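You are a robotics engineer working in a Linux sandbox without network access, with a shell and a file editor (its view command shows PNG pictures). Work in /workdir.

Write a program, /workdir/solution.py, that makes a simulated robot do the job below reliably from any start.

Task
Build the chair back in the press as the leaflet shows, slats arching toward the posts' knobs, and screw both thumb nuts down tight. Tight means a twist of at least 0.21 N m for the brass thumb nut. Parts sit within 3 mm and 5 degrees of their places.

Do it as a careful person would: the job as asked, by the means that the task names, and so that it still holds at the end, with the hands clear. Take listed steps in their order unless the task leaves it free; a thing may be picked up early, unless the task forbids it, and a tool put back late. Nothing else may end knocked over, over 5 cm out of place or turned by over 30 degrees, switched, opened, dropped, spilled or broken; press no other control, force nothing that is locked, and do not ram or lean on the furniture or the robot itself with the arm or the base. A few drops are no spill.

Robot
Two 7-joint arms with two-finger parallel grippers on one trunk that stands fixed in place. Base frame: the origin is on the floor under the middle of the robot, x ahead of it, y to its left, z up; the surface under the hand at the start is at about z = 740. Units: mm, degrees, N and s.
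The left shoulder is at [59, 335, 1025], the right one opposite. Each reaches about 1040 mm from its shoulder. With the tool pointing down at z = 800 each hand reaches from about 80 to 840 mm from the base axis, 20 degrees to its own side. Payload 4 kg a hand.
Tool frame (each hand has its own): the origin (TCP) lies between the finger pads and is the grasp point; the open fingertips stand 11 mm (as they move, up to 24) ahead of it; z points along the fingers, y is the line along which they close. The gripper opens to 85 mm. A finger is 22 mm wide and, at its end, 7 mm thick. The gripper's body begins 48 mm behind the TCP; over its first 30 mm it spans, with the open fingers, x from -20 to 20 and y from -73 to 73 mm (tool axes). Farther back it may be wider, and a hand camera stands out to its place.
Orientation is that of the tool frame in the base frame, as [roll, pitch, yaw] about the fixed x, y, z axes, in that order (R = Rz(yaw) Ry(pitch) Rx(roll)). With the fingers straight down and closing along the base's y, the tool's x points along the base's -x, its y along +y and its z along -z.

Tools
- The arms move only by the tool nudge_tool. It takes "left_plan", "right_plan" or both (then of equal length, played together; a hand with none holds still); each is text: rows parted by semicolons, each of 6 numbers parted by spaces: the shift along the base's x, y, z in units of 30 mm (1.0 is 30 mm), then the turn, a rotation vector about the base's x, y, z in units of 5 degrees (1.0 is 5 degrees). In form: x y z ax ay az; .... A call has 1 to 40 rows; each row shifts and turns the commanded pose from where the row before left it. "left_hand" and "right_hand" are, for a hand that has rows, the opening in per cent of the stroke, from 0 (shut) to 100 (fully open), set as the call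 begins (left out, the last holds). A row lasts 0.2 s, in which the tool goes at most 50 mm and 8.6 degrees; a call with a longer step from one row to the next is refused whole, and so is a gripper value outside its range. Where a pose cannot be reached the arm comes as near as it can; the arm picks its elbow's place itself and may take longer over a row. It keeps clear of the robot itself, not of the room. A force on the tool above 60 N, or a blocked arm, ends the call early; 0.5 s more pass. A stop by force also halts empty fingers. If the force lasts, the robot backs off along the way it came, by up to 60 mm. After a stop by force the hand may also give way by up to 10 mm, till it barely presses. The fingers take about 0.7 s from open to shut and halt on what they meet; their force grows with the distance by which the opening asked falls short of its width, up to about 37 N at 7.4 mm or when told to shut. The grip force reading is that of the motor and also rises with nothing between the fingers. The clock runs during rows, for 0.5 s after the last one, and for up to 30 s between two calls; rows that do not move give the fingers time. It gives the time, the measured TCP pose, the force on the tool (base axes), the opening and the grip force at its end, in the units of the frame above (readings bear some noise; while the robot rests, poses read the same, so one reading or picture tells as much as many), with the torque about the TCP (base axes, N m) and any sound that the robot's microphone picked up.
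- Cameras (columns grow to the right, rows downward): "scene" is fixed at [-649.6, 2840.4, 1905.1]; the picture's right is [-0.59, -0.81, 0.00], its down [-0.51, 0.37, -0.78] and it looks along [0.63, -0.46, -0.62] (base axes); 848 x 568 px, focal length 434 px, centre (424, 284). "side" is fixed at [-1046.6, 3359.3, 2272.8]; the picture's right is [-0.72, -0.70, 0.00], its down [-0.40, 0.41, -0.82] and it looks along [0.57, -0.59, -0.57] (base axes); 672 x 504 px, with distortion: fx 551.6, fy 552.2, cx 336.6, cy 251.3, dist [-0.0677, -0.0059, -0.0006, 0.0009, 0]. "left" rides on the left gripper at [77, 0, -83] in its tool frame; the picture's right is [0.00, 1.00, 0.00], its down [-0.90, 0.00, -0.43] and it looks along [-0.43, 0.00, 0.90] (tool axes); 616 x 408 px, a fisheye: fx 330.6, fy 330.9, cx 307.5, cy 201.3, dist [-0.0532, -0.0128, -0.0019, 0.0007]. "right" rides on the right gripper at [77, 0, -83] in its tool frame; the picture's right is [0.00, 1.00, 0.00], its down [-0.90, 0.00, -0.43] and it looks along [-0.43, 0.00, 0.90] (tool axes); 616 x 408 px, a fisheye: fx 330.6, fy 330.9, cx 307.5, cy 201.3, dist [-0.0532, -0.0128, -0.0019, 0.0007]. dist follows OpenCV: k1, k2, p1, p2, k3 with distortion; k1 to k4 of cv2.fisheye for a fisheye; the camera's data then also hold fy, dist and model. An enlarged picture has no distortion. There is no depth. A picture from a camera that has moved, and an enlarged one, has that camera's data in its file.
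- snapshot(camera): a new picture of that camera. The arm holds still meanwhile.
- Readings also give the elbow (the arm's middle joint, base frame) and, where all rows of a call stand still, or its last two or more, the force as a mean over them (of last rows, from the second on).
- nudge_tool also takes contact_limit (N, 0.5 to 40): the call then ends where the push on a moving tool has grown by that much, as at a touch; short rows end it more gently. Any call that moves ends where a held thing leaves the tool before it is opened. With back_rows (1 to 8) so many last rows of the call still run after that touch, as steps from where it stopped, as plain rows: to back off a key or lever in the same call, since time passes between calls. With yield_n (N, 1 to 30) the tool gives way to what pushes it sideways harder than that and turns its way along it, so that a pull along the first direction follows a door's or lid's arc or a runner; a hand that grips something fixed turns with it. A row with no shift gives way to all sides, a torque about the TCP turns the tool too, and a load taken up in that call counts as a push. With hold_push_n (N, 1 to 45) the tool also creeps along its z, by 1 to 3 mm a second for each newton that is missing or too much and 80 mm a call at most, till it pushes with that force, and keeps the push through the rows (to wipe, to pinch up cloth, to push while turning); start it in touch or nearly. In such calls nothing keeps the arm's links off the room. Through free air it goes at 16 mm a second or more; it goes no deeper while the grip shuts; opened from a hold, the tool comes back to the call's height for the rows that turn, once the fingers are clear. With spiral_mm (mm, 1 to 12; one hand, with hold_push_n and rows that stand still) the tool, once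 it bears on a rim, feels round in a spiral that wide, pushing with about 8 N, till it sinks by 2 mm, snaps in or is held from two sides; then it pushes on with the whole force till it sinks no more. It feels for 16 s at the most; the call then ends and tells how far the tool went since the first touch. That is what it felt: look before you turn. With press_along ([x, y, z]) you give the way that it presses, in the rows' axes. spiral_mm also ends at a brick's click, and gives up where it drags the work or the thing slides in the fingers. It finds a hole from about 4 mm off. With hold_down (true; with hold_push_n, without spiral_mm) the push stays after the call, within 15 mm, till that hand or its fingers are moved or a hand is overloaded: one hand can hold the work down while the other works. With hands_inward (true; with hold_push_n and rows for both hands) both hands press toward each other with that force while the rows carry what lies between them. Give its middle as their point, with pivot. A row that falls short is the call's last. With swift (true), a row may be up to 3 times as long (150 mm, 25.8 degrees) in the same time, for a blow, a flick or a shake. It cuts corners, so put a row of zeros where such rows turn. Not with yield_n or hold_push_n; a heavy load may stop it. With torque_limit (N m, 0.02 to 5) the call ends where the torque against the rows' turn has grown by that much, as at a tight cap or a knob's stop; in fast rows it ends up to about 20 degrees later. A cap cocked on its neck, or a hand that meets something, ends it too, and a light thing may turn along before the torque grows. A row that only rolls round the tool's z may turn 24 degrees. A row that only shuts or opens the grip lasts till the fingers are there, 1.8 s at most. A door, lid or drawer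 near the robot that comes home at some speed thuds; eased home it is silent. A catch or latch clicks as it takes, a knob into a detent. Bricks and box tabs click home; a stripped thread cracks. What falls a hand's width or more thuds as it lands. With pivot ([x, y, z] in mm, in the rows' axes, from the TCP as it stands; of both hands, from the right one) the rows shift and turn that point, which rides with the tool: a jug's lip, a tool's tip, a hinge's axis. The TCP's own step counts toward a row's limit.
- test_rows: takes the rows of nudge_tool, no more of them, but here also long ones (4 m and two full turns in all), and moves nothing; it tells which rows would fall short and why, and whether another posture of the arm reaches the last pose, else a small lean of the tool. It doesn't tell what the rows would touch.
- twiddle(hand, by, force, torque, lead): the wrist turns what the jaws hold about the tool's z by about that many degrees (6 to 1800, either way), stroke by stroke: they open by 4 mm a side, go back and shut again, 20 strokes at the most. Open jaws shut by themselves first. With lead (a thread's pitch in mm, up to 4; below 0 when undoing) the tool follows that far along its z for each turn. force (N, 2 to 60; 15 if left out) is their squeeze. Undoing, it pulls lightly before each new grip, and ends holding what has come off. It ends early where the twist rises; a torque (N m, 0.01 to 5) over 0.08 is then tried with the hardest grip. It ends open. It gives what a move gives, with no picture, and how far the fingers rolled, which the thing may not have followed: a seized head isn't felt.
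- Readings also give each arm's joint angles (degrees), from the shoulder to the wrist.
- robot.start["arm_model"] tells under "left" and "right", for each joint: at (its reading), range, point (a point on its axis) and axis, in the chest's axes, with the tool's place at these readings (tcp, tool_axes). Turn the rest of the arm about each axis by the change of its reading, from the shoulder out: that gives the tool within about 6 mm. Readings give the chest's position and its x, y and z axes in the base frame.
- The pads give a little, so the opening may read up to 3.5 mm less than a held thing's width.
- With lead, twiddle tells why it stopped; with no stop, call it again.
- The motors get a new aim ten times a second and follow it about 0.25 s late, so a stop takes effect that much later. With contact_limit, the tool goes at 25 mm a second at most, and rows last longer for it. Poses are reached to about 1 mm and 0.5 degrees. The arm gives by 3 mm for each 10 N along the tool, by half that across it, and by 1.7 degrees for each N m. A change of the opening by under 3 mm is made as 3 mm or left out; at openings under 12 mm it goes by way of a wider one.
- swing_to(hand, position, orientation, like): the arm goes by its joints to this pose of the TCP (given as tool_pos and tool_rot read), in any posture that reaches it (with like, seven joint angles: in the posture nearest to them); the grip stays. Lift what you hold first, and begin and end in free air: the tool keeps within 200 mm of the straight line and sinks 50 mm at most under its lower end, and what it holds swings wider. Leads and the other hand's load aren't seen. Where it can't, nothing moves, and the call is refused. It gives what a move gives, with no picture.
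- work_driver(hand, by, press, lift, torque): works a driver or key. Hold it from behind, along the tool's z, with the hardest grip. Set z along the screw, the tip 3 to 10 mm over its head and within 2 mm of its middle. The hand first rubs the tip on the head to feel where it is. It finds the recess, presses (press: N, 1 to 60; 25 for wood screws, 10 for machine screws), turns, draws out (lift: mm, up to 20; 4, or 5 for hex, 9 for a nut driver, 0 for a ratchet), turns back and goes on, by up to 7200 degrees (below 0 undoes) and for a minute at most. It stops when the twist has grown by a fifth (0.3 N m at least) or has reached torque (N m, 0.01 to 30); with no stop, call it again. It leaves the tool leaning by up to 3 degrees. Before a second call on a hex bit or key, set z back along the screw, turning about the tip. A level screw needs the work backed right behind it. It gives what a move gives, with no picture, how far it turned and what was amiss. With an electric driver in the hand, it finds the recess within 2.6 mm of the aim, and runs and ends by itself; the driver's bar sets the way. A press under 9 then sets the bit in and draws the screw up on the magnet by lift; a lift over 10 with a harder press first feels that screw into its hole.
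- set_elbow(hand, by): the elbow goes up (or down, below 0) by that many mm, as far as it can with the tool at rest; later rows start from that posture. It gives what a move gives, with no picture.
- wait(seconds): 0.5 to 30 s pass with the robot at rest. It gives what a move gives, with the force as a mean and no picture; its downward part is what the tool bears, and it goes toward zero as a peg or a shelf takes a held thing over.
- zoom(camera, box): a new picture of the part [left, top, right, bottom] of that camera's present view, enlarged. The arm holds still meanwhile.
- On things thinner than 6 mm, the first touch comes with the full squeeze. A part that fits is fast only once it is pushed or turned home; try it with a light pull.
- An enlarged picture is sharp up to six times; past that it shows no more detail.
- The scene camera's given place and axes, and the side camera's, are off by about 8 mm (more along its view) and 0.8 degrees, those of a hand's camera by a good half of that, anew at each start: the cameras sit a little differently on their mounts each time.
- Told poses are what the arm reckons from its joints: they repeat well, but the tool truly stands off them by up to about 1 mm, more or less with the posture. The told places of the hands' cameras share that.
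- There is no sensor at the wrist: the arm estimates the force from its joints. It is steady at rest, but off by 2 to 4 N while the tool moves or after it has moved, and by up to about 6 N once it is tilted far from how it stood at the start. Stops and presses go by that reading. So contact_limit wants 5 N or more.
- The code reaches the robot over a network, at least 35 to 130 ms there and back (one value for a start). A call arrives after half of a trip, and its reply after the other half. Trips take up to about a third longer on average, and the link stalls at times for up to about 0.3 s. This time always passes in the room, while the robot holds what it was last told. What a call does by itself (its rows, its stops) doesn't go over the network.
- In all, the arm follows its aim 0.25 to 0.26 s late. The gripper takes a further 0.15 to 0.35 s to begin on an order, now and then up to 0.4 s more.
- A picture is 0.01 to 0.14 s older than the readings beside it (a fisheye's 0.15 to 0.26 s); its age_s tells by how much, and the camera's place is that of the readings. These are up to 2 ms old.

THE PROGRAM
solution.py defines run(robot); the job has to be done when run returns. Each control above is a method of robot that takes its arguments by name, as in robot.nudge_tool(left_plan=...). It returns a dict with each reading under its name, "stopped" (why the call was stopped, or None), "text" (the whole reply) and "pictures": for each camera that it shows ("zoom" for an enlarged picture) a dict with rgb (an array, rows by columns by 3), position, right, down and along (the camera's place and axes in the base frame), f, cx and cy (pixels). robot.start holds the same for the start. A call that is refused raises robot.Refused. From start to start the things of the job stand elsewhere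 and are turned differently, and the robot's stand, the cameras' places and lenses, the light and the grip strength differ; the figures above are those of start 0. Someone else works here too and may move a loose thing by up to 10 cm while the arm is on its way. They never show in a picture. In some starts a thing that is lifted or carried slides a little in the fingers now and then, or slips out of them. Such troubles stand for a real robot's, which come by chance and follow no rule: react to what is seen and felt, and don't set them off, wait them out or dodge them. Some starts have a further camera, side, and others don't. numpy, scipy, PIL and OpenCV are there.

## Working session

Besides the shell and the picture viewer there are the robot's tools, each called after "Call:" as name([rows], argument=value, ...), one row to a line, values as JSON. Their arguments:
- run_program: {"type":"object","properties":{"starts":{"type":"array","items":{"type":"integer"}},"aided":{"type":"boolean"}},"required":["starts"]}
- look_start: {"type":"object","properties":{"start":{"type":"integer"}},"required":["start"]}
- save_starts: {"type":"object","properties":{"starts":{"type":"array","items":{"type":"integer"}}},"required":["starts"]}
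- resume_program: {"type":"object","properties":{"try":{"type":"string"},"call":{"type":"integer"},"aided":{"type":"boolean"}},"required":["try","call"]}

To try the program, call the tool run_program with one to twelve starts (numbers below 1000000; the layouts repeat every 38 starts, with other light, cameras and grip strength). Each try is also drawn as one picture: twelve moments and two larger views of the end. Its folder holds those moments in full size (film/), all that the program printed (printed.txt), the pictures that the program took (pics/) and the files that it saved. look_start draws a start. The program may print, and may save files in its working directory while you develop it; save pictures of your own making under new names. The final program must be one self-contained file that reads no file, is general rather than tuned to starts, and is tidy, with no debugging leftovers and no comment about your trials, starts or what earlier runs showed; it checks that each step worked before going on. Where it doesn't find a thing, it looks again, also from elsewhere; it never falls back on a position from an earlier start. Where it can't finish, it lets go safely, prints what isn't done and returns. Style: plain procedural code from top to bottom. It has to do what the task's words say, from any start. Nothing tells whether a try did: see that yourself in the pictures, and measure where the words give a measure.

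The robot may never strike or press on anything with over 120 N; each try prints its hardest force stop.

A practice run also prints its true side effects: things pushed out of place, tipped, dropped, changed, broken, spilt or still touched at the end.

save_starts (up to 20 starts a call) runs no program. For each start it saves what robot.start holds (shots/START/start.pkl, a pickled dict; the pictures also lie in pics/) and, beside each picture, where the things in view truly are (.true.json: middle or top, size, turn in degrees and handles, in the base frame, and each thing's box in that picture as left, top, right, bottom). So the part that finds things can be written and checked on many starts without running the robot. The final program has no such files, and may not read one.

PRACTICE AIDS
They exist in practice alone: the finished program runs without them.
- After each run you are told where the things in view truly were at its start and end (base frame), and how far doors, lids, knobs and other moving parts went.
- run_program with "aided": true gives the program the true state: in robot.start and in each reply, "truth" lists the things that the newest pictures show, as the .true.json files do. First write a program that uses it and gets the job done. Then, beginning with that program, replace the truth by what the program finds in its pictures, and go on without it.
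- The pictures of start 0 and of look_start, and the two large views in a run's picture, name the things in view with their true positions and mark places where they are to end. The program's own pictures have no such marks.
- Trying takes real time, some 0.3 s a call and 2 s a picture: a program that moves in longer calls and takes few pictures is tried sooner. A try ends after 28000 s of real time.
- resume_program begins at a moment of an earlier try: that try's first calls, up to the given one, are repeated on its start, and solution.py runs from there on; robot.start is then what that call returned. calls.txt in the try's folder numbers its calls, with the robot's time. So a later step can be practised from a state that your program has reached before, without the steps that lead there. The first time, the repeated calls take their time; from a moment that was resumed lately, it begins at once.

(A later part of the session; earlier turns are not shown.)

```bash
cd /workdir && cat src/c_fit.py src/d_look.py src/e_parts.py
```

```text
# ---------------------------------------------------------------- fitting shapes to pictures

MOUNT_ERROR = {"left": np.zeros(6), "right": np.zeros(6)}


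def camera_of(shot, error=None):
    """The true pose of the camera that took a picture: x to the right, y down, z along its view."""
    error = MOUNT_ERROR[shot["hand"]] if error is None else error
    return shot["told"] @ frame(error[:3], error[3:])


def project(shot, points, error=None):
    local = apply(inv(camera_of(shot, error)), points)
    if shot.get("model") != "fisheye":
        return local[..., :2] / np.maximum(local[..., 2:], 1.0) * shot["f"] + (shot["cx"], shot["cy"])
    radius = np.maximum(np.hypot(local[..., 0], local[..., 1]), 1e-9)
    angle = np.minimum(np.arctan2(radius, local[..., 2]), 1.5)
    bent = angle * np.polyval(np.r_[shot["dist"][::-1], 1.0], angle ** 2)
    return local[..., :2] * (bent / radius)[..., None] * (shot["f"], shot["fy"]) + (shot["cx"], shot["cy"])


def in_picture(shot, points):
    pixels, ahead = project(shot, points), unit(apply(inv(camera_of(shot)), points))[..., 2]
    return ((pixels > 3) & (pixels < np.array(shot["size"]) - 4)).all(axis=-1) & (ahead > 0.55)


def hidden(points, eye, things):
    """Which of the points cannot be seen from the eye for the things (shape, pose) in between."""
    out = np.zeros(len(points), bool)
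    starts = points + 3.0 * unit(eye - points)
    for part, pose in things:
        back = inv(pose)
        start, end = apply(back, starts), apply(back, eye)
        for planes in part["planes"]:
            near = start @ planes[:, :3].T + planes[:, 3] + 0.05
            far = end @ planes[:, :3].T + planes[:, 3] + 0.05
            cross = near / np.where(np.abs(near - far) < 1e-9, 1e-9, near - far)
            enter = np.where(near > 0, np.where(far > 0, 2.0, cross), 0.0).max(axis=1)
            leave = np.where((near <= 0) & (far > 0), cross, 1.0).min(axis=1)
            out |= enter < leave
    return out


def behind(points, eye, balls):
    """Which of the points lie behind any of the balls (x, y, z, radius), seen from the eye."""
    ahead = unit(points - eye) @ (balls[:, :3] - eye).T
    passed = ((balls[:, :3] - eye) ** 2).sum(axis=1) - ahead ** 2 < balls[:, 3] ** 2
    return (passed & (ahead > 0) & (ahead < np.linalg.norm(points - eye, axis=1)[:, None])).any(axis=1)


def visible_edges(part, pose, shot, others):
    """Indices of the part's edge samples that should show in the picture, and how plainly each should."""
    eye = camera_of(shot)[:3, 3]
    view = unit(apply(inv(pose), eye) - part["points"])
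    one, two = (view * part["one"]).sum(axis=1), (view * part["two"]).sum(axis=1)
    outline = (one > 0) != (two > 0)
    crease = part["sharp"] & (np.minimum(one, two) > 0.12)
    index = np.flatnonzero((outline | crease) & (np.abs((view * part["along"]).sum(axis=1)) < 0.995))
    points = apply(pose, part["points"][index])
    clear = in_picture(shot, points) & ~behind(points, eye, shot["arms"])
    index = index[clear][~hidden(points[clear], eye, [(part, pose)] + list(others))]
    return index, np.select([outline[index], one[index] == two[index]], [1.0, 0.5], 0.15)


def edge_profiles(part, pose, shot, others, reach):
    """How much the picture looks like an edge at offsets (mm) across each visible edge sample."""
    index, plain = visible_edges(part, pose, shot, others)
    if len(index) < 3:
        return None
    points = apply(pose, part["points"][index])
    pixels = project(shot, points)
    along = unit(project(shot, points + 0.3 * part["along"][index] @ pose[:3, :3].T) - pixels)
    across = along[:, ::-1] * (1, -1)
    ray = points - camera_of(shot)[:3, 3]
    aside = unit(np.cross(ray, part["along"][index] @ pose[:3, :3].T))
    scale = np.abs(((project(shot, points + aside) - pixels) * across).sum(axis=1))
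    pitch = max(0.7 / np.median(scale), reach / 60)
    offsets = np.arange(-np.ceil(reach / pitch) - 4, np.ceil(reach / pitch) + 5) * pitch
    line = pixels[:, None] + across[:, None] * (offsets[None] * scale[:, None])[..., None]
    colour = 0.0
    for slide in (-1.2, -0.6, 0.0, 0.6, 1.2):
        spot = (line + along[:, None] * np.maximum(1.0, 0.5 * scale)[:, None, None] * slide).astype(np.float32)
        colour = colour + cv2.remap(shot["tone"], spot[..., 0], spot[..., 1], cv2.INTER_LINEAR,
                                    borderMode=cv2.BORDER_REPLICATE) / 5
    slope = np.linalg.norm(gaussian_filter1d(colour, 1.2, axis=1, order=1), axis=2)
    peak = (slope[:, 1:-1] > slope[:, :-2]) & (slope[:, 1:-1] >= slope[:, 2:])
    rows, columns = np.nonzero(peak)
    before, here, after = (slope[rows, columns + k] for k in range(3))
    where = offsets[columns + 1] + pitch * 0.5 * (before - after) / (before - 2 * here + after)
    strength = here ** 2 / (here ** 2 + 0.03 ** 2)
    keep = strength > 0.05
    return {"shot": shot, "local": part["points"][index], "pixels": pixels, "across": across / scale[:, None],
            "rows": rows[keep], "where": where[keep], "strength": strength[keep], "pitch": pitch, "plain": plain}


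def offsets_of(profile, pose, error=None):
    """How far (mm) each sample would move across its edge with the part at this pose."""
    moved = project(profile["shot"], apply(pose, profile["local"]), error) - profile["pixels"]
    return (moved * profile["across"]).sum(axis=1)


def pull_of(profile, offsets, width):
    """For each sample, the way to the best edge near its offset and how much that edge counts."""
    away = profile["where"] - offsets[profile["rows"]]
    weight = profile["strength"] * np.exp(-0.5 * (away / max(width, 0.8 * profile["pitch"])) ** 2)
    order = np.argsort(weight)
    way, best = np.zeros(len(offsets)), np.zeros(len(offsets))
    way[profile["rows"][order]], best[profile["rows"][order]] = away[order], weight[order]
    return way, best


def scan(profiles, slopes, steps, width):
    """The edge support at each of many small steps of the pose."""
    support = np.zeros(len(steps))
    for profile, slope in zip(profiles, slopes):
        cell = max(width, profile["pitch"]) / 2
        half = int(np.abs(profile["where"]).max(initial=1.0) / cell) + 6
        table = np.zeros((len(slope), 2 * half + 1), np.float32)
        for k in range(-4, 5):
            column = np.round(profile["where"] / cell).astype(int) + k
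            value = profile["strength"] * np.exp(-0.125 * (column - profile["where"] / cell) ** 2)
            np.maximum.at(table, (profile["rows"], column + half), value)
        some = np.arange(0, len(slope), 1 + len(slope) // 400)
        column = np.clip(np.round(slope[some] @ steps.T / cell).astype(int) + half, 0, 2 * half)
        support += table[some[:, None], column].sum(axis=0) * len(slope) / len(some)
    return support


def fit(part, pose, shots, free, others=(), scanned=3):
    """Fit a part's pose to pictures; gives the pose, how sure it is (0 to 1) and the evidence in all.

    `free` holds the ways in which the pose may be off: rows of shift and turn in base axes, each
    as long as the largest error expected. The first `scanned` of them are searched through. The
    first two are shifts, and it is sure only if the edges that fix either of them were found."""
    free = np.array(free, float)
    total = np.zeros(len(free))
    for width in (None, 0.6, 0.35, 0.2):
        reach = 2.5
        if width is None:
            corners = part["points"]
            spans = np.array([np.linalg.norm(apply(nudged(pose, way), corners) - apply(pose, corners), axis=1).max()
                              for way in free[:scanned]])
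            reach = max(reach, size(spans))
        profiles = [p for p in (edge_profiles(part, pose, shot, others, reach) for shot in shots) if p]
        if not profiles:
            return pose, 0.0, -np.inf
        slopes = [np.array([offsets_of(p, nudged(pose, 0.01 * way)) * 100 for way in free]).T for p in profiles]
        step = np.zeros(len(free))
        if width is None:
            width = max(0.5, float(spans.prod() / 1200) ** (1 / scanned))
            axes = [np.linspace(-1, 1, 2 * int(np.ceil(span / width)) + 1) for span in spans]
            steps = np.zeros((int(np.prod([len(a) for a in axes])), len(free)))
            steps[:, :scanned] = np.array(np.meshgrid(*axes)).reshape(scanned, -1).T
            support = scan(profiles, slopes, steps, width)
            step = steps[np.argmax(support * (1 - 0.03 * (steps ** 2).sum(axis=1)))]
        for _ in range(6):
            pulls = [pull_of(p, slope @ step, width) for p, slope in zip(profiles, slopes)]
            way, weight = np.hstack([w for w, _ in pulls]), np.hstack([w for _, w in pulls])
            slope = np.vstack(slopes)
            step = step + np.linalg.solve(slope.T @ (slope * weight[:, None]) + 2 * np.eye(len(free)),
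                                          slope.T @ (way * weight) - 2 * (total + step))
        pose, total = nudged(pose, step @ free), total + step
    found = np.hstack([pull_of(p, slope @ step, 0.5)[1] for p, slope in zip(profiles, slopes)])
    plain = np.hstack([p["plain"] for p in profiles])
    fixing = np.vstack(slopes)[:, :2] / np.linalg.norm(free[:2, :3], axis=1) * np.sqrt(plain)[:, None]
    shares = np.linalg.solve(fixing.T @ fixing + 2 * np.eye(2), fixing.T @ (fixing * found[:, None]) + np.eye(2))
    return pose, float(np.linalg.eigvals(shares).real.min()), float((found - 0.35) @ plain)
# ---------------------------------------------------------------- taking pictures

LENS = {}      # for each hand, its camera's data and that camera's pose in the tool's frame


def arms_in_view(hand, pose):
    """Balls that cover what a hand's camera may see of the robot with the tool at the pose."""
    balls = hand_balls(opening(hand))
    balls = balls[(balls[:, 2] > -95) & (balls[:, 0] < 50)]
    other = OTHER[hand]
    centres, radii = arm_balls(other, joints(other), opening(other), NOTHING)
    return np.vstack([np.c_[apply(pose, balls[:, :3]), balls[:, 3]], np.c_[centres[0], radii]])


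def as_shot(picture, hand):
    told = shift(*picture["position"])
    told[:3, :3] = Rotation.from_matrix(np.array([picture["right"], picture["down"], picture["along"]]).T).as_matrix()
    tone = np.log(cv2.GaussianBlur(picture["rgb"].astype(np.float32), (0, 0), 0.6) + 25.0)
    return dict(picture, hand=hand, told=told, tone=tone, size=tone.shape[1::-1], tool=tool(hand),
                arms=arms_in_view(hand, tool(hand)))


def planned_shot(hand, pose=None):
    """Without its pixels, the picture that a hand's camera would take with the tool here or at the pose."""
    pose = tool(hand) if pose is None else pose
    return dict(LENS[hand], told=pose @ LENS[hand]["mount"], arms=arms_in_view(hand, pose))


def snapshot(hand):
    return as_shot(call("snapshot", camera=hand)["pictures"][hand], hand)


def enlarge(hand, points, margin=8.0):
    """Enlarged pictures of those of the points that are in view, with a margin (mm) round them."""
    whole = planned_shot(hand)
    points = points[in_picture(whole, points)]
    if not len(points):
        return []
    pixels = project(whole, points)
    spans, middle = np.ptp(pixels, axis=0), (pixels.min(axis=0) + pixels.max(axis=0)) / 2
    if spans.max() > 300:
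        side = (pixels > middle)[:, np.argmax(spans)]
        return enlarge(hand, points[side], margin) + enlarge(hand, points[~side], margin)
    nearest = np.linalg.norm(points - whole["told"][:3, 3], axis=1).min()
    half = np.clip(spans.max() / 2 + margin * whole["f"] / nearest, 45, min(whole["size"]) / 2 - 2)
    middle = np.clip(middle, half, np.array(whole["size"]) - 1 - half)
    reply = call("zoom", camera=hand, box=[int(v) for v in np.r_[middle - half, middle + half]])
    return [as_shot(reply["pictures"]["zoom"], hand)]


def in_sight(hand, part, pose, others, tool_pose=None):
    """The points of a part's edges that a hand's camera sees with the tool here or at the given pose."""
    return apply(pose, part["points"][visible_edges(part, pose, planned_shot(hand, tool_pose), others)[0]])


def view_cost(hand, poses, points, toward, distance):
    """How poorly tool poses show the points, seen from about that distance on the side `toward`."""
    cameras = poses @ LENS[hand]["mount"]
    local = np.einsum("nji,nkj->nki", cameras[:, :3, :3], points[None] - cameras[:, None, :3, 3])
    radius = np.maximum(np.hypot(local[..., 0], local[..., 1]), 1e-6)
    off = np.degrees(np.arctan2(radius, local[..., 2])) / radius
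    side, down = np.abs(local[..., 0] * off), local[..., 1] * off
    fingers = np.minimum(down - 3, np.maximum(side - 11, down - 26))
    outside = np.maximum(np.maximum(side - 44, -down - 28), np.maximum(fingers, 0)).max(axis=1)
    away = cameras[:, :3, 3] - points.mean(axis=0)
    angle = np.degrees(np.arccos(np.clip(unit(away) @ unit(toward), -1, 1)))
    return outside + 20 * np.maximum(0, poses[:, 2, 2] + 0.25) + (angle / 16) ** 2 + (np.log(np.linalg.norm(away, axis=1) / distance) / 0.28) ** 2


def viewpoint(hand, points, toward, distance, blocks, others):
    """The best posture for looking at the points, clear of the other arm in the given postures, or None."""
    here, (low, high) = joints(hand), limits(hand)
    usual = CHANCE.normal((0, 25, 0, 95, 0, 55, 0), (50, 25, 40, 30, 50, 35, 90), (2500, 7))
    angles = np.vstack([here, CHANCE.normal(here, 25, (1500, 7)), usual])
    for spread in (16, 11, 8, 5, 3, 0):
        angles = np.clip(angles, low + 2, high - 2)
        cost = view_cost(hand, chain(hand, angles)[2], points, toward, distance)
        cost += np.abs(angles - here).max(axis=1) / 60 + (np.abs(angles - here).max(axis=1) > 0.5) * 0.4
        order = np.argsort(cost)[:250]
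        angles, cost = angles[order], cost[order]
        cost += np.maximum(0, 30 - room(hand, angles, 85, NOTHING, blocks, [])) / 2
        cost += np.maximum(0, 45 - apart(hand, angles, 85, NOTHING, others)) / 3
        cost += np.maximum(0, 1 - slack(hand, angles) / 20) ** 2
        best = angles[np.argsort(cost)[:30]]
        angles = np.vstack([best, CHANCE.normal(np.repeat(best, 40, axis=0), spread)])
    return best[0] if room(hand, best[0], 85, NOTHING, blocks, others)[0] > 15 else None
# ---------------------------------------------------------------- the parts, each in its own frame

TABLE = 740.0
RUNG_HOLES, SLAT_SLOTS = (-167.0, -107.0, -47.0), (18.3, 78.3, 138.3)      # along a post, from its middle
CRADLES, RODS, ROD_TOP = (-115.0, 130.0), (-240.0, 240.0), 248.0            # on the press, from its middle


def block(x0, x1, y0, y1, z0, z1):
    return shift((x0 + x1) / 2, (y0 + y1) / 2, (z0 + z1) / 2), np.array([x1 - x0, y1 - y0, z1 - z0]) / 2


def holds(point, headings, width, pitches, depths, cost=0.0, liked=15):
    """Grasps (tool pose, width, cost) round a point, which the fingertips pass by one of the depths."""
    return [(aim(point, heading, pitch) @ shift(x=5 * np.sin(np.radians(pitch)), z=depth - fingertip(width)), width,
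             cost + ((pitch - liked) / 45) ** 2 + (depths[0] - depth) / 8)
            for heading in headings for pitch in pitches for depth in depths]


def part(solids, marks, grasps, turns=(0,), flips=(0,), spacing=1.5):
    """A part's shape with the blocks and balls that cover it, its grasps and the turns that leave it alike."""
    out = shape(solids, marks, spacing)
    out["blocks"] = [block(*np.c_[points.min(axis=0), points.max(axis=0)].ravel()) for points in solids]
    low, high = np.vstack(solids).min(axis=0), np.vstack(solids).max(axis=0)
    cells = np.ceil((high - low) / max(min(high - low), 14) - 0.2).clip(1).astype(int)
    out["balls"] = np.array([[*(low + (np.array(cell) + 0.5) * (high - low) / cells), size((high - low) / cells) / 2.3]
                             for cell in np.ndindex(*cells)])
    out["grasps"], out["alike"] = grasps, np.array([turn(z=z) @ turn(x=x) for z in turns for x in flips])
    return out


def make_press():
    solids = [box(-39.5, 39.5, -269.5, 269.5, 0, 19.6)]
    for y in CRADLES:
        solids.append(box(-25, 25, y - 13.8, y + 13.8, 19.6, 28))
        solids += [np.array([[side * x, y + end, z] for end in (-13.8, 13.8)
                             for x, z in ((14.35, 28), (25, 28), (25, 55), (17.35, 55), (14.35, 52))]) for side in (1, -1)]
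    for y, side in ((-214.3, -1), (200.8, 1)):
        solids.append(np.array([[x, y + side * out, z] for x in (-15, 15)
                                for out, z in ((0, 19.6), (14, 19.6), (14, 50), (3.4, 50), (0, 46.6))]))
    solids += [lathe([(4, 26), (4, ROD_TOP - 1.2), (2.8, ROD_TOP)], 0, y) for y in RODS]
    return part(solids, (), [], spacing=2.0)


def make_post():
    body = np.array([[x + way * inset, a * y, b * z] for x, way in ((-207, 1), (173, -1))
                     for inset, y, z in ((0, 14, 9), (3.5, 9, 14)) for a in (1, -1) for b in (1, -1)])
    knob = lathe([(6.2, 177.3), (11, 184.6), (11.5, 191.5), (8, 200.5), (3, 206.5)])[:, ::-1]
    marks = [ring(r, z, x) for x in RUNG_HOLES for r, z in ((5, 12.4), (6.6, 14))]
    marks += [rectangle(13.1 + out, 3.1 + out, 12.4 + out, x) for x in SLAT_SLOTS for out in (0, 1.6)]
    grasps = [(side @ pose, width, cost) for side in (np.eye(4), turn(x=180)) for x in (-12, -50, 25)
              for pose, width, cost in holds((x, 0, 0), (0, 180), 28, range(-30, 71, 10), (11, 7), abs(x + 12) / 30)]
    return part([body, knob], marks, grasps, spacing=2.0)


def make_rung():
    half = [(4.0, 69), (4.75, 68.2), (4.76, 55), (5.7, 35), (6.35, 15)]
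    grasps = holds((0, 0, 55), (0,), 10.5, range(-55, 66, 10), (12, 5), liked=5)
    return part([lathe(half + [(6.5, 0)] + [(r, -z) for r, z in half])], (), grasps, range(0, 360, 15), (0, 180))


def make_slat():
    body = np.array([[x, y, 53 * z] for z in np.linspace(-1, 1, 13) for y in (-3, 3)
                     for x in (-12.5, 12.5 + 12.6 * np.cos(z * np.pi / 2))])
    tenons = [np.vstack([rectangle(12.4, 3, 53 * end), rectangle(12.4, 3, 68.2 * end), rectangle(11.6, 2.2, 69 * end)])
              for end in (1, -1)]
    grasps = holds((0, 0, 54), (0, 180), 6, range(-30, 61, 10), (12,), liked=5)
    grasps += holds((0, 0, 62), (90, -90), 25, range(-55, 66, 10), (6, 4), cost=1.0)
    return part([body] + tenons, (), grasps, flips=(0, 180))


def make_saddle():
    solids = [box(-14, 14, -25, 25, 0, 12), box(-14, 14, 14.5, 25, -12, 0), box(-14, 14, -25, -14.5, -12, 0)]
    grasps = holds((0, 0, 2), (0,), 50, range(-20, 61, 10), (10, 6))
    grasps += holds((0, 0, 9), (90,), 28, range(-20, 61, 10), (6, 3), cost=0.5)
    return part(solids, (), grasps, (0, 180))


def make_bar():
    grasps = [grasp for x in (0, -40, 40)
              for grasp in holds((x, 0, 0), (0,), 30, range(-30, 71, 10), (7, 4, 1), abs(x) / 25)]
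    return part([box(-260, 260, -15, 15, -10, 10)], [ring(5, 10, x) for x in RODS], grasps, (0, 180), (0, 180), 2.0)


def make_washer():
    grasps = holds((0, 0, 0), (0,), 24, range(-30, 66, 10), (5,), liked=35)
    return part([lathe([(12, -1.5), (12, 1.5)])], [ring(4.5, 1.5)], grasps, range(0, 360, 15), (0, 180), 1.0)


def make_nut():
    grasps = holds((0, 0, 1), (15,), 31, range(-30, 66, 10), (6, 3), liked=25)
    return part([lathe([(16, -7.5), (16, 7.5)], sides=12)], [ring(4.3, 7.5)], grasps, range(0, 360, 30), spacing=1.0)


def make_leaflet():
    """A card that leans back on an easel, from the middle of its foot."""
    lean = turn(y=26)
    out = part([np.vstack([apply(lean, box(0, 1, -210, 210, 0, 300)), rectangle(70, 210, 0, 75)])], (), [], spacing=6.0)
    pose, half = block(-4, 140, -214, 214, -10, 305)
    return dict(out, blocks=[(lean @ pose, half)])


def make_fingers():
    """The outlines that a hand's camera sees on the wide open fingers, in the tool's frame."""
    lines = [np.array([[x, 42.75, z] for x, z in ((-11, -26.3), (11, -26.3), (11, 9.2), (9, 11.2), (-9, 11.2), (-11, 9.2))]),
             np.array([[11, y, z] for y, z in ((44.3, -26.3), (49.4, -26.3), (49.4, 8), (44.3, 8))]),
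             np.array([[x, y, -26.3] for x, y in ((11, 42.75), (-11, 42.75), (-11, 44.3), (11, 44.3))])]
    return shape([], lines + [line[::-1] * (1, -1, 1) for line in lines], 1.5)


PARTS = {"fingers": make_fingers(), "press": make_press(), "post": make_post(), "rung": make_rung(), "slat": make_slat(),
         "saddle": make_saddle(), "bar": make_bar(), "washer": make_washer(), "nut": make_nut(), "leaflet": make_leaflet(),
         "rack": part([np.vstack([box(-62.5, 62.5, -80, 80, 0, 20), rectangle(60.5, 78, 22)])], (), [], spacing=2.0),
         "rest": part([box(-60, 60, -30, 30, 0, 3), box(-41, -29, -22, 22, 3, 15), box(29, 41, -22, 22, 3, 15)],
                      (), [], (0, 180))}
```

```bash
cd /workdir && cat src/f_find.py src/g_plan.py src/h_survey.py
```

```text
# ---------------------------------------------------------------- spotting things on the table

CELL = 2.5
PALE, RUDDY = np.float32([1.6, 0, -1]), np.float32([3, -2.4, -0.6])      # mixes of tones in which things stand out
OUTLINES = {      # half sizes, the heights of the lower and the upper rim, the mix, the step in yaw
    "press": (39.5, 269.5, (0, 19.6), RUDDY, 1.0), "rack": (62.5, 80, (0, 22), RUDDY, 4.0),
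    "bar": (260, 15, (0, 20), PALE, 1.0), "post": (190, 14, (4, 24), PALE, 1.25),
    "rest": (60, 30, (0, 3), PALE, 5.0), "saddle": (14, 25, (4, 24), RUDDY, 10.0),
    "nut": (15.8, 15.8, (0, 15), PALE, 180.0), "leaflet": (0, 210, (0, 0), np.float32([0.3, 0.3, 0.3]), 1.0)}


def covered(shot, grid, solids):
    """Which cells of a level grid lie behind any of the solids (point sets)."""
    eye, mask = camera_of(shot)[:3, 3], np.zeros(grid.shape[:2], np.uint8)
    for points in solids:
        drop = eye[2] - points[:, 2:]
        if drop.max() > 5:
            cast = eye + (points - eye) * (eye[2] - grid[0, 0, 2]) / np.maximum(drop, 5)
            cells = np.clip((cast - grid[0, 0])[:, 1::-1] / CELL, -20000, 20000).round().astype(np.int32)
            cv2.fillConvexPoly(mask, cv2.convexHull(cells), 1)
    return mask > 0


def rim_maps(kind, shots, low, high, known):
    """For 24 directions, how much each place looks like the rim of a thing whose side faces that way."""
    heights, mix = OUTLINES[kind][2:4]
    xs, ys = (np.arange(a, b, CELL) for a, b in zip(low, high))
    level = np.stack(np.meshgrid(xs, ys, [TABLE], indexing="ij"), axis=-1)[:, :, 0]
    ways = ring(1, 0)[:, :2].astype(np.float32)
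    total, weight = np.full((24, len(xs), len(ys)), 0.03, np.float32), np.full((24, len(xs), len(ys)), 0.1, np.float32)
    solids = [apply(pose, points) for part, pose in known for points in part["solids"]]
    corners = unit([p for p in itertools.product((-1, 0, 1), repeat=3) if any(p)])
    for shot in shots:
        toward = (camera_of(shot)[:3, 3] - level).astype(np.float32)
        sharpness = np.minimum(1, 2e-3 * shot["f"] ** 2 * toward[..., 2] * 450 / np.linalg.norm(toward, axis=2) ** 3)
        views = []
        for grid in (level + (0, 0, z) for z in heights):
            pixels = project(shot, grid).astype(np.float32)
            view = cv2.remap(shot["tone"] @ mix, pixels[..., 0], pixels[..., 1], cv2.INTER_LINEAR)
            slope = np.stack(np.gradient(cv2.GaussianBlur(view, (0, 0), 0.8)), axis=-1)
            blind = covered(shot, grid, solids + [ball[:3] + (ball[3] + 2) * corners for ball in shot["arms"]])
            views.append((slope, (slope ** 2).sum(axis=2), sharpness * (in_picture(shot, grid) & ~blind)))
        for k, way in enumerate(ways):
            facing = toward[..., :2] @ way > 0
            for (slope, steep, seen), side in zip(views, (facing, ~facing)):
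                fall = np.maximum(0, -(slope @ way)) ** 2
                total[k] += seen * side * fall / (3 * steep - 2 * fall + 0.035 ** 2)
                weight[k] += seen * side
    return total / weight


def spot(kind, shots, low, high, known, count):
    """The likeliest places (score, pose) of a thing of this kind on the table between two corners."""
    half_x, half_y, _, _, step = OUTLINES[kind]
    maps = rim_maps(kind, shots, low, high, known)
    if kind == "nut":
        sides = [[(half_x * p[:2], 15 * (6 * side + k)) for k, p in enumerate(ring(1, 0)[6 * side:6 * side + 6])]
                 for side in range(4)]
    elif kind == "leaflet":
        sides = [[((0, y), 180) for y in np.linspace(-half_y, half_y, 85)]]
    else:
        corners = rectangle(half_x, half_y, 0)[:, :2]
        sides = [[(a + (b - a) * share, 90 * side) for share in np.linspace(0.2 / n ** 0.5, 1 - 0.2 / n ** 0.5, n)]
                 for side, (a, b) in enumerate(zip(np.roll(corners, 1, axis=0), corners))
                 for n in [int(np.clip(size(b - a) / 10, 4, 16))]]
    pad, (rows, columns) = int(np.hypot(half_x, half_y) / CELL) + 2, maps.shape[1:]
    maps = np.pad(maps, ((0, 0), (pad, pad), (pad, pad)), constant_values=0.1)
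    best, yaws = np.zeros((2, rows, columns), np.float32)
    for yaw in np.arange(-90, 90, step):
        spin, score = turn(z=yaw)[:2, :2], 1.0
        for side in sides:
            total = np.zeros((rows, columns), np.float32)
            for point, facing in side:
                row, column = np.round(spin @ point / CELL).astype(int) + pad
                total += maps[round((facing + yaw) / 15) % 24, row:row + rows, column:column + columns]
            score = score * (total / len(side) + 0.05) ** (len(side) ** 0.5 / sum(len(s) ** 0.5 for s in sides))
        yaws[score > best], best = yaw, np.maximum(best, score)
    places = []
    for _ in range(count):
        row, column = np.unravel_index(np.argmax(best), best.shape)
        places.append((float(best[row, column]),
                       shift(low[0] + row * CELL, low[1] + column * CELL, TABLE) @ turn(z=yaws[row, column])))
        cv2.circle(best, (int(column), int(row)), 10, 0.0, -1)
    return places
# ---------------------------------------------------------------- choosing a grasp

THINGS = {}      # name -> pose of each thing whose place is known; a name begins with the thing's kind
BACK_OFF, LIFT = 70.0, 50.0


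def kind_of(name):
    return name.split()[0]


def part_of(name):
    return PARTS[kind_of(name)]


def things_but(*names):
    return [(part_of(name), pose) for name, pose in THINGS.items() if name not in names]


def blocks_but(*names):
    """What the arms must keep clear of: the room round the press, and all known things but the named ones."""
    press = THINGS["press"]
    fixed = [block(-345, 600, -600, 1500, -120, 1.2), block(-1500, 1500, -700, -486, -700, 1500),
             block(115, 330, 395, 900, 0, 290), block(330, 500, -700, 1500, 0, 1500),
             block(-330, 330, 545, 1300, 0, 330)]
    if "rack" not in THINGS:
        fixed += [block(-400, 200, -500, 600, 0, 160), block(90, 330, -420, 120, 0, 290)]
    out = [(press @ pose, half) for pose, half in fixed] + [block(-260, -110, -90, 90, 0, 2200)]
    return out + [(place @ pose, half) for thing, place in things_but(*names) for pose, half in thing["blocks"]]


def hand_room(poses, width, blocks):
    balls = hand_balls(width)
    return room_for(carried(poses, balls), balls[:, 3], blocks)


def pick_path(pose, lift=LIFT):
    return [pose @ shift(z=-BACK_OFF), pose, shift(z=lift) @ pose]


def place_path(pose, drop):
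    return [shift(z=drop) @ pose, pose, pose @ shift(z=-BACK_OFF)]


def rough_costs(hand, name, poses, height, width, blocks, part_pose):
    """For tool poses at a part, a quick cost (infinite where the hand won't fit) and the opening to come with."""
    cost, wide = np.full(len(poses), np.inf), np.zeros(len(poses))
    reach = np.array([stretch(hand, p) for p in (poses, shift(z=height) @ poses, poses @ shift(z=-BACK_OFF))])
    index = np.flatnonzero((reach.min(axis=0) > 262) & (reach.max(axis=0) < 729) & (poses[:, 2, 2] < -0.2))
    if len(index):
        index = index[hand_room(poses[index], width, blocks) > 0]
    own = [(part_pose @ pose, half) for pose, half in part_of(name)["blocks"]]
    for extra in (6, 10, 16):
        if not len(index):
            break
        ways = [poses[index] @ shift(z=-back) for back in (0, 12, 25, 45)]
        spare = np.min([hand_room(way, width + extra, blocks) for way in ways], axis=0)
        index = index[(spare > 0) & (hand_room(poses[index], width + extra, own) > -1)]
        cost[index], wide[index] = (16 - extra) / 5, width + extra
    across = np.maximum(0, poses[:, 1, 3] * -SIDE[hand] - 60) / 200
    return cost + across + np.maximum(0, reach.max(axis=0) - 660) / 25 + np.maximum(0, 340 - reach.min(axis=0)) / 40, wide


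def facing(hand, poses):
    """A small cost for tool poses whose camera is not on the side away from the shoulder."""
    away = unit((poses[:, :3, 3] - chain(hand, np.zeros(7))[0][0, 1]) * (1, 1, 0))
    return 0.5 * (1 - (unit(poses[:, :3, 0] * (1, 1, 0)) * away).sum(axis=1))


def choose_grasp(name, goal, drop):
    """The best way to take a thing from where it is and to lower it by `drop` to its goal, or None."""
    thing, blocks, options = part_of(name), blocks_but(name), []
    for hand in HANDS:
        for grasp, width, cost in thing["grasps"]:
            picks, places = THINGS[name] @ thing["alike"] @ grasp, goal @ thing["alike"] @ grasp
            pick_cost, pick_wide = rough_costs(hand, name, picks, LIFT, width, blocks, THINGS[name])
            if not np.isfinite(pick_cost.min()):
                continue
            place_cost, place_wide = rough_costs(hand, name, places, drop, width, blocks, goal)
            if np.isfinite(place_cost.min()):
                options.append((cost + pick_cost.min() + place_cost.min(), cost, hand, grasp, width,
                                (picks, pick_cost, pick_wide, pick_path, LIFT),
                                (places, place_cost, place_wide, place_path, drop)))
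    best = {"cost": np.inf}
    for count, (rough, cost, hand, grasp, width, *ends) in enumerate(sorted(options, key=lambda option: option[0])):
        if rough + 1.0 > best["cost"] or (count > 12 and "hand" in best):
            break
        chosen = []
        for poses, costs, wides, path, height in ends:
            order = [k for k in np.argsort(costs + facing(hand, poses))[:5] if np.isfinite(costs[k])]
            tried = [(costs[k] + best_track(hand, path(poses[k], height), wides[k], blocks)[0], k) for k in order]
            extra, k = min(tried)
            cost += extra
            chosen += [poses[k], wides[k]]
        if cost < best["cost"]:
            pick, pick_width, place, place_width = chosen
            best = {"cost": cost, "name": name, "hand": hand, "width": width, "held": inv(grasp), "pick": pick,
                    "pick width": pick_width, "goal": place @ inv(grasp), "place width": place_width}
    return best if "hand" in best else None


# ---------------------------------------------------------------- bringing the hands into place


def look_at(hand, points, toward, distance, others=()):
    """Bring a free hand's camera to bear on the points, out of the other arm's way; tells whether it got there."""
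    blocks = blocks_but()
    goal = viewpoint(hand, points, np.array(toward, float), distance, blocks, [joints(OTHER[hand]), *others])
    if goal is None or not travel(hand, goal, blocks):
        return False
    if opening(hand) < 80:
        grip(hand, 85)
    return True


def park(hand):
    return travel(hand, PARKED[hand], blocks_but())


def go(hand, path, width, name):
    """Bring a hand to where a path begins, in a posture from which it can follow it; the other arm makes way."""
    track, other = best_track(hand, path, width, blocks_but(name))[1], OTHER[hand]
    if track is None:
        raise Trouble(f"cannot reach there for the {kind_of(name)}")
    passed = np.vstack([np.linspace(joints(hand), track[0], 8)[1:], track])
    for attempt in range(3):
        if attempt or apart(hand, passed, width, LOAD[hand], [joints(other)]).min() < 25:
            if not park(other) and park(hand):
                park(other)
        if apart(hand, track, width, LOAD[hand], [joints(other)]).min() > 0 and travel(hand, track[0], blocks_but()):
            return track
    raise Trouble(f"found no free way for the {kind_of(name)}")
# ---------------------------------------------------------------- the survey

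WAYS = np.eye(6)
SURE = 0.45      # how sure a fit must be to count
BENCH = (280, -600), (950, 560)
VIEWS = [("left", (-280, 40, 200, 480), (-0.35, -0.1, 1)), ("right", (-300, -40, -260, 260), (-0.1, -0.1, 1)),
         ("right", (-330, 110, -470, -170), (-0.25, 0.25, 1)), ("right", (-40, 150, -450, 0), (-0.2, 0, 1)),
         ("left", (-330, -40, -150, 400), (0, 0.3, 1)), ("left", (-100, 150, 0, 500), (-0.3, 0, 1))]
RIDERS = {f"{kind} {k}": ("rack", shift(x, 55 * (k - 1), 78)) for kind, x in (("rung", -32.8), ("slat", 32.8)) for k in range(3)}
RIDERS.update({f"washer {k}": ("rest", shift(70 * k - 35, 0, 16.5)) for k in range(2)})      # what stands on what
NAMES = ["rack", "bar", "post 0", "post 1", "rest", "saddle 0", "saddle 1", "nut 0", "nut 1", *RIDERS]
LYING = {      # how a thing may lie within its outline
    "rack": [turn(z=0), turn(z=180)], "bar": [shift(z=10)], "rest": [turn(z=0)], "saddle": [shift(z=12)], "nut": [shift(z=7.5)],
    "post": [turn(z=z) @ shift(17, 0, 14) @ turn(x=180) for z in (0, 180)]}


def on_table(spread, angle):
    """The ways in which a thing that stands on something level may be off."""
    return WAYS[[0, 1, 5]] * np.array([[spread], [spread], [angle]])


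def across_view(shot, point, spread):
    """The two shifts that a picture shows well."""
    ray = unit(point - camera_of(shot)[:3, 3])
    aside = unit(np.cross(ray, camera_of(shot)[:3, 1]))
    return np.c_[[aside, np.cross(ray, aside)], np.zeros((2, 3))] * spread


def centre_camera(hand, shots, spread):
    """Find where a camera sits on its mount from pictures of its own open fingers."""
    axes = (shots[0]["tool"] @ LENS[hand]["mount"])[:3, :3].T
    bare = [dict(shot, arms=shot["arms"][:0]) for shot in shots]
    pose = fit(PARTS["fingers"], shots[0]["tool"], bare, np.c_[axes, np.zeros((3, 3))] * np.array(spread)[:, None])[0]
    MOUNT_ERROR[hand][:3] += axes @ (shots[0]["tool"] - pose)[:3, 3]


def calibrate(finger_shots, press_shots):
    """Fit the press's place and both cameras' mounts together; each picture may be off a little by itself."""
    press = THINGS["press"]
    slips = [fit(PARTS["press"], press, [shot], across_view(shot, press[:3, 3], 9), scanned=2)[0] - press
             for shot in press_shots]
    state = np.r_[MOUNT_ERROR["right"], MOUNT_ERROR["left"], np.zeros(3), np.array(slips)[:, :3, 3].ravel()]
    spread = np.r_[np.tile([6, 6, 6, 0.5, 0.5, 0.5], 2), 30, 30, 5, np.full(3 * len(slips), 0.4)]
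    for width in (1.5, 1.0, 0.7, 0.5, 0.4, 0.3):
        normal, pull = np.diag(1 / spread ** 2), -state / spread ** 2
        for k, shot in enumerate(press_shots + finger_shots):
            mount = 6 * HANDS.index(shot["hand"])
            if k < len(slips):
                thing, pose = PARTS["press"], nudged(press, state[12:15] @ on_table(1, 1) + state[15 + 3 * k:][:3] @ WAYS[:3])
                ways = zip([12, 13, 14, *range(15 + 3 * k, 18 + 3 * k)], WAYS[[0, 1, 5, 0, 1, 2]])
            else:
                thing, pose, ways, shot = PARTS["fingers"], shot["tool"], [], dict(shot, arms=shot["arms"][:0])
            profile = edge_profiles(thing, pose, shot, (), 4.0)
            if profile:
                slope = np.zeros((len(profile["local"]), len(state)))
                for column, way in ways:
                    slope[:, column] = offsets_of(profile, nudged(pose, 0.01 * way)) * 100
                for column, way in enumerate(WAYS, mount):
                    slope[:, column] = offsets_of(profile, pose, MOUNT_ERROR[shot["hand"]] + 0.01 * way) * 100
                way, weight = pull_of(profile, np.zeros(len(slope)), width * (1 if k < len(slips) else 0.4))
                normal, pull = normal + slope.T @ (slope * weight[:, None]), pull + slope.T @ (way * weight)
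        state = state + np.linalg.solve(normal, pull)
        MOUNT_ERROR.update(right=state[:6], left=state[6:12])
    THINGS["press"] = nudged(press, state[12:15] @ on_table(1, 1))


def find_press():
    """Find the press, and learn from it and from the fingers how the cameras truly sit."""
    wide, fingers = [], []
    for hand in HANDS:
        shot = as_shot(NOW["robot"].start["pictures"][hand], hand)
        AIM[hand], LENS[hand] = tool(hand), dict(shot, mount=inv(tool(hand)) @ shot["told"])
        centre_camera(hand, [shot], (9, 9, 14))
        points = PARTS["fingers"]["points"]
        close = [zoomed for side in (1, -1) for zoomed in enlarge(hand, apply(tool(hand), points[points[:, 1] * side > 0]), 4)]
        centre_camera(hand, close, (2.5, 2.5, 4))
        wide, fingers = wide + [shot], fingers + close
    THINGS["press"] = spot("press", wide, *BENCH, [], 1)[0][1]
    for _ in range(4):
        guess, close = THINGS["press"], []
        for hand, toward in itertools.product(HANDS, ((-0.5, 0.6, 1), (-0.3, -0.1, 1))):
            half = apply(guess, box(-40, 40, -60 * SIDE[hand], 270 * SIDE[hand], 0, 30))
            if look_at(hand, half, np.multiply(toward, (1, SIDE[hand], 1)), 360):
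                wide.append(snapshot(hand))
                close += enlarge(hand, half)
        score, THINGS["press"] = spot("press", wide, *BENCH, [], 1)[0]
        if close and score > 0.55 and size(gap(guess, THINGS["press"])[:3]) < 25:
            calibrate(fingers, close)
            corners = apply(THINGS["press"], [(45, -480, 0), (280, 180, 0)])[:, :2]
            THINGS["leaflet"] = spot("leaflet", wide, *corners, things_but(), 1)[0][1]
            return
        wide = wide[-4:]
    raise Trouble("did not find the press")


def loaded(name):
    """A thing's shape together with the parts that still ride on it."""
    riders = [(part_of(rider), pose) for rider, (carrier, pose) in RIDERS.items() if carrier == name]
    return joined([(part_of(name), np.eye(4))] + riders)


def riders_of(name):
    return [rider for rider, (carrier, _) in RIDERS.items() if carrier == name]


def note(name, pose):
    THINGS[name] = pose
    THINGS.update({rider: pose @ RIDERS[rider][1] for rider in riders_of(name)})


def forget(name):
    for each in [name] + riders_of(name):
        THINGS.pop(each, None)


def vacant(place):
    """Whether a place lies on the bench and is not taken by anything known."""
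    x, y, _ = apply(inv(THINGS["press"]), place[:3, 3])
    taken = [(at @ pose, half) for thing, at in things_but() for pose, half in thing["blocks"]]
    return -345 < x < 260 and y > -490 and room_for(place[None, None, :3, 3], np.zeros(1), taken)[0] > 8


def dark_holes(pose, shots):
    """How many of a post's six holes show darker than the wood on either side of them."""
    points = apply(pose, [[(x + step, 0, 13.5) for step in (0, -22, 22)] for x in RUNG_HOLES + SLAT_SLOTS])
    dark = np.zeros(len(points), bool)
    for shot in shots:
        seen = in_picture(shot, points).all(axis=1)
        columns, rows = project(shot, points[seen]).round().astype(int).transpose(2, 0, 1)
        tone = shot["tone"][rows, columns].mean(axis=2)
        dark[seen] |= tone[:, 0] < tone[:, 1:].min(axis=1) - 0.3
    return dark.sum()


def recognise(hand, name, place):
    """The pose of a thing whose outline seems to lie at a place, if a closer look bears that out."""
    thing, whole = loaded(name), planned_shot(hand)
    points = np.vstack([apply(place @ way, thing["points"][::7]) for way in LYING[kind_of(name)]])
    if (in_picture(whole, points) & ~behind(points, camera_of(whole)[:3, 3], whole["arms"])).mean() < 0.9:
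        return None
    shots, ways = enlarge(hand, points), on_table(6, min(15, 1.5 * OUTLINES[kind_of(name)][4]))
    fits = [fit(thing, place @ way, shots, ways, things_but()) for way in LYING[kind_of(name)]]
    if kind_of(name) == "post":
        fits = [(pose @ turn(x=180), sure, evidence + 100) if dark_holes(pose @ turn(x=180), shots) > 3 else (pose, sure, evidence)
                for pose, sure, evidence in fits]
    pose, sure, _ = max(fits, key=lambda result: result[2])
    return pose if sure > SURE else None


def search(near=None):
    """Find all things whose places are not known, from one viewpoint after another, first round a given place."""
    views = [(hand, apply(THINGS["press"], box(*area, 0, 0)), toward, 480) for hand, area, toward in VIEWS] * 3
    if near is not None:
        hand = "left" if near[1] > 0 else "right"
        views.insert(0, (hand, box(-110, 110, -110, 110, 0, 0) + (*near[:2], TABLE), (-0.2, 0, 1), 400))
    shots = []
    for count, (hand, points, toward, distance) in enumerate(views):
        missing = [name for name in NAMES if name not in THINGS and name not in RIDERS]
        if not missing:
            return
        if count > len(VIEWS):
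            toward = toward + CHANCE.normal(0, 0.35, 3) * (1, 1, 0)
            park(OTHER[hand])
        if not look_at(hand, points, toward, distance):
            continue
        shots = shots[-2:] + [snapshot(hand)]
        low, high = points.min(axis=0)[:2] - 200, points.max(axis=0)[:2] + 200
        for kind in dict.fromkeys(kind_of(name) for name in missing):
            wanted = [name for name in missing if kind_of(name) == kind]
            if kind not in OUTLINES:
                raise Trouble("DEV no outline")
            if kind in ("rest", "saddle", "nut") and count < len(VIEWS) and not {"bar", "post 0", "post 1"} <= set(THINGS):
                break
            for score, place in spot(kind, shots, low, high, things_but(), len(wanted) + 1):
                pose = recognise(hand, wanted[0], place) if wanted and score > 0.4 and vacant(place) else None
                if pose is not None:
                    note(wanted.pop(0), pose)
    if any(name not in THINGS for name in NAMES):
        raise Trouble("did not find: " + ", ".join(kind_of(name) for name in NAMES if name not in THINGS))
```

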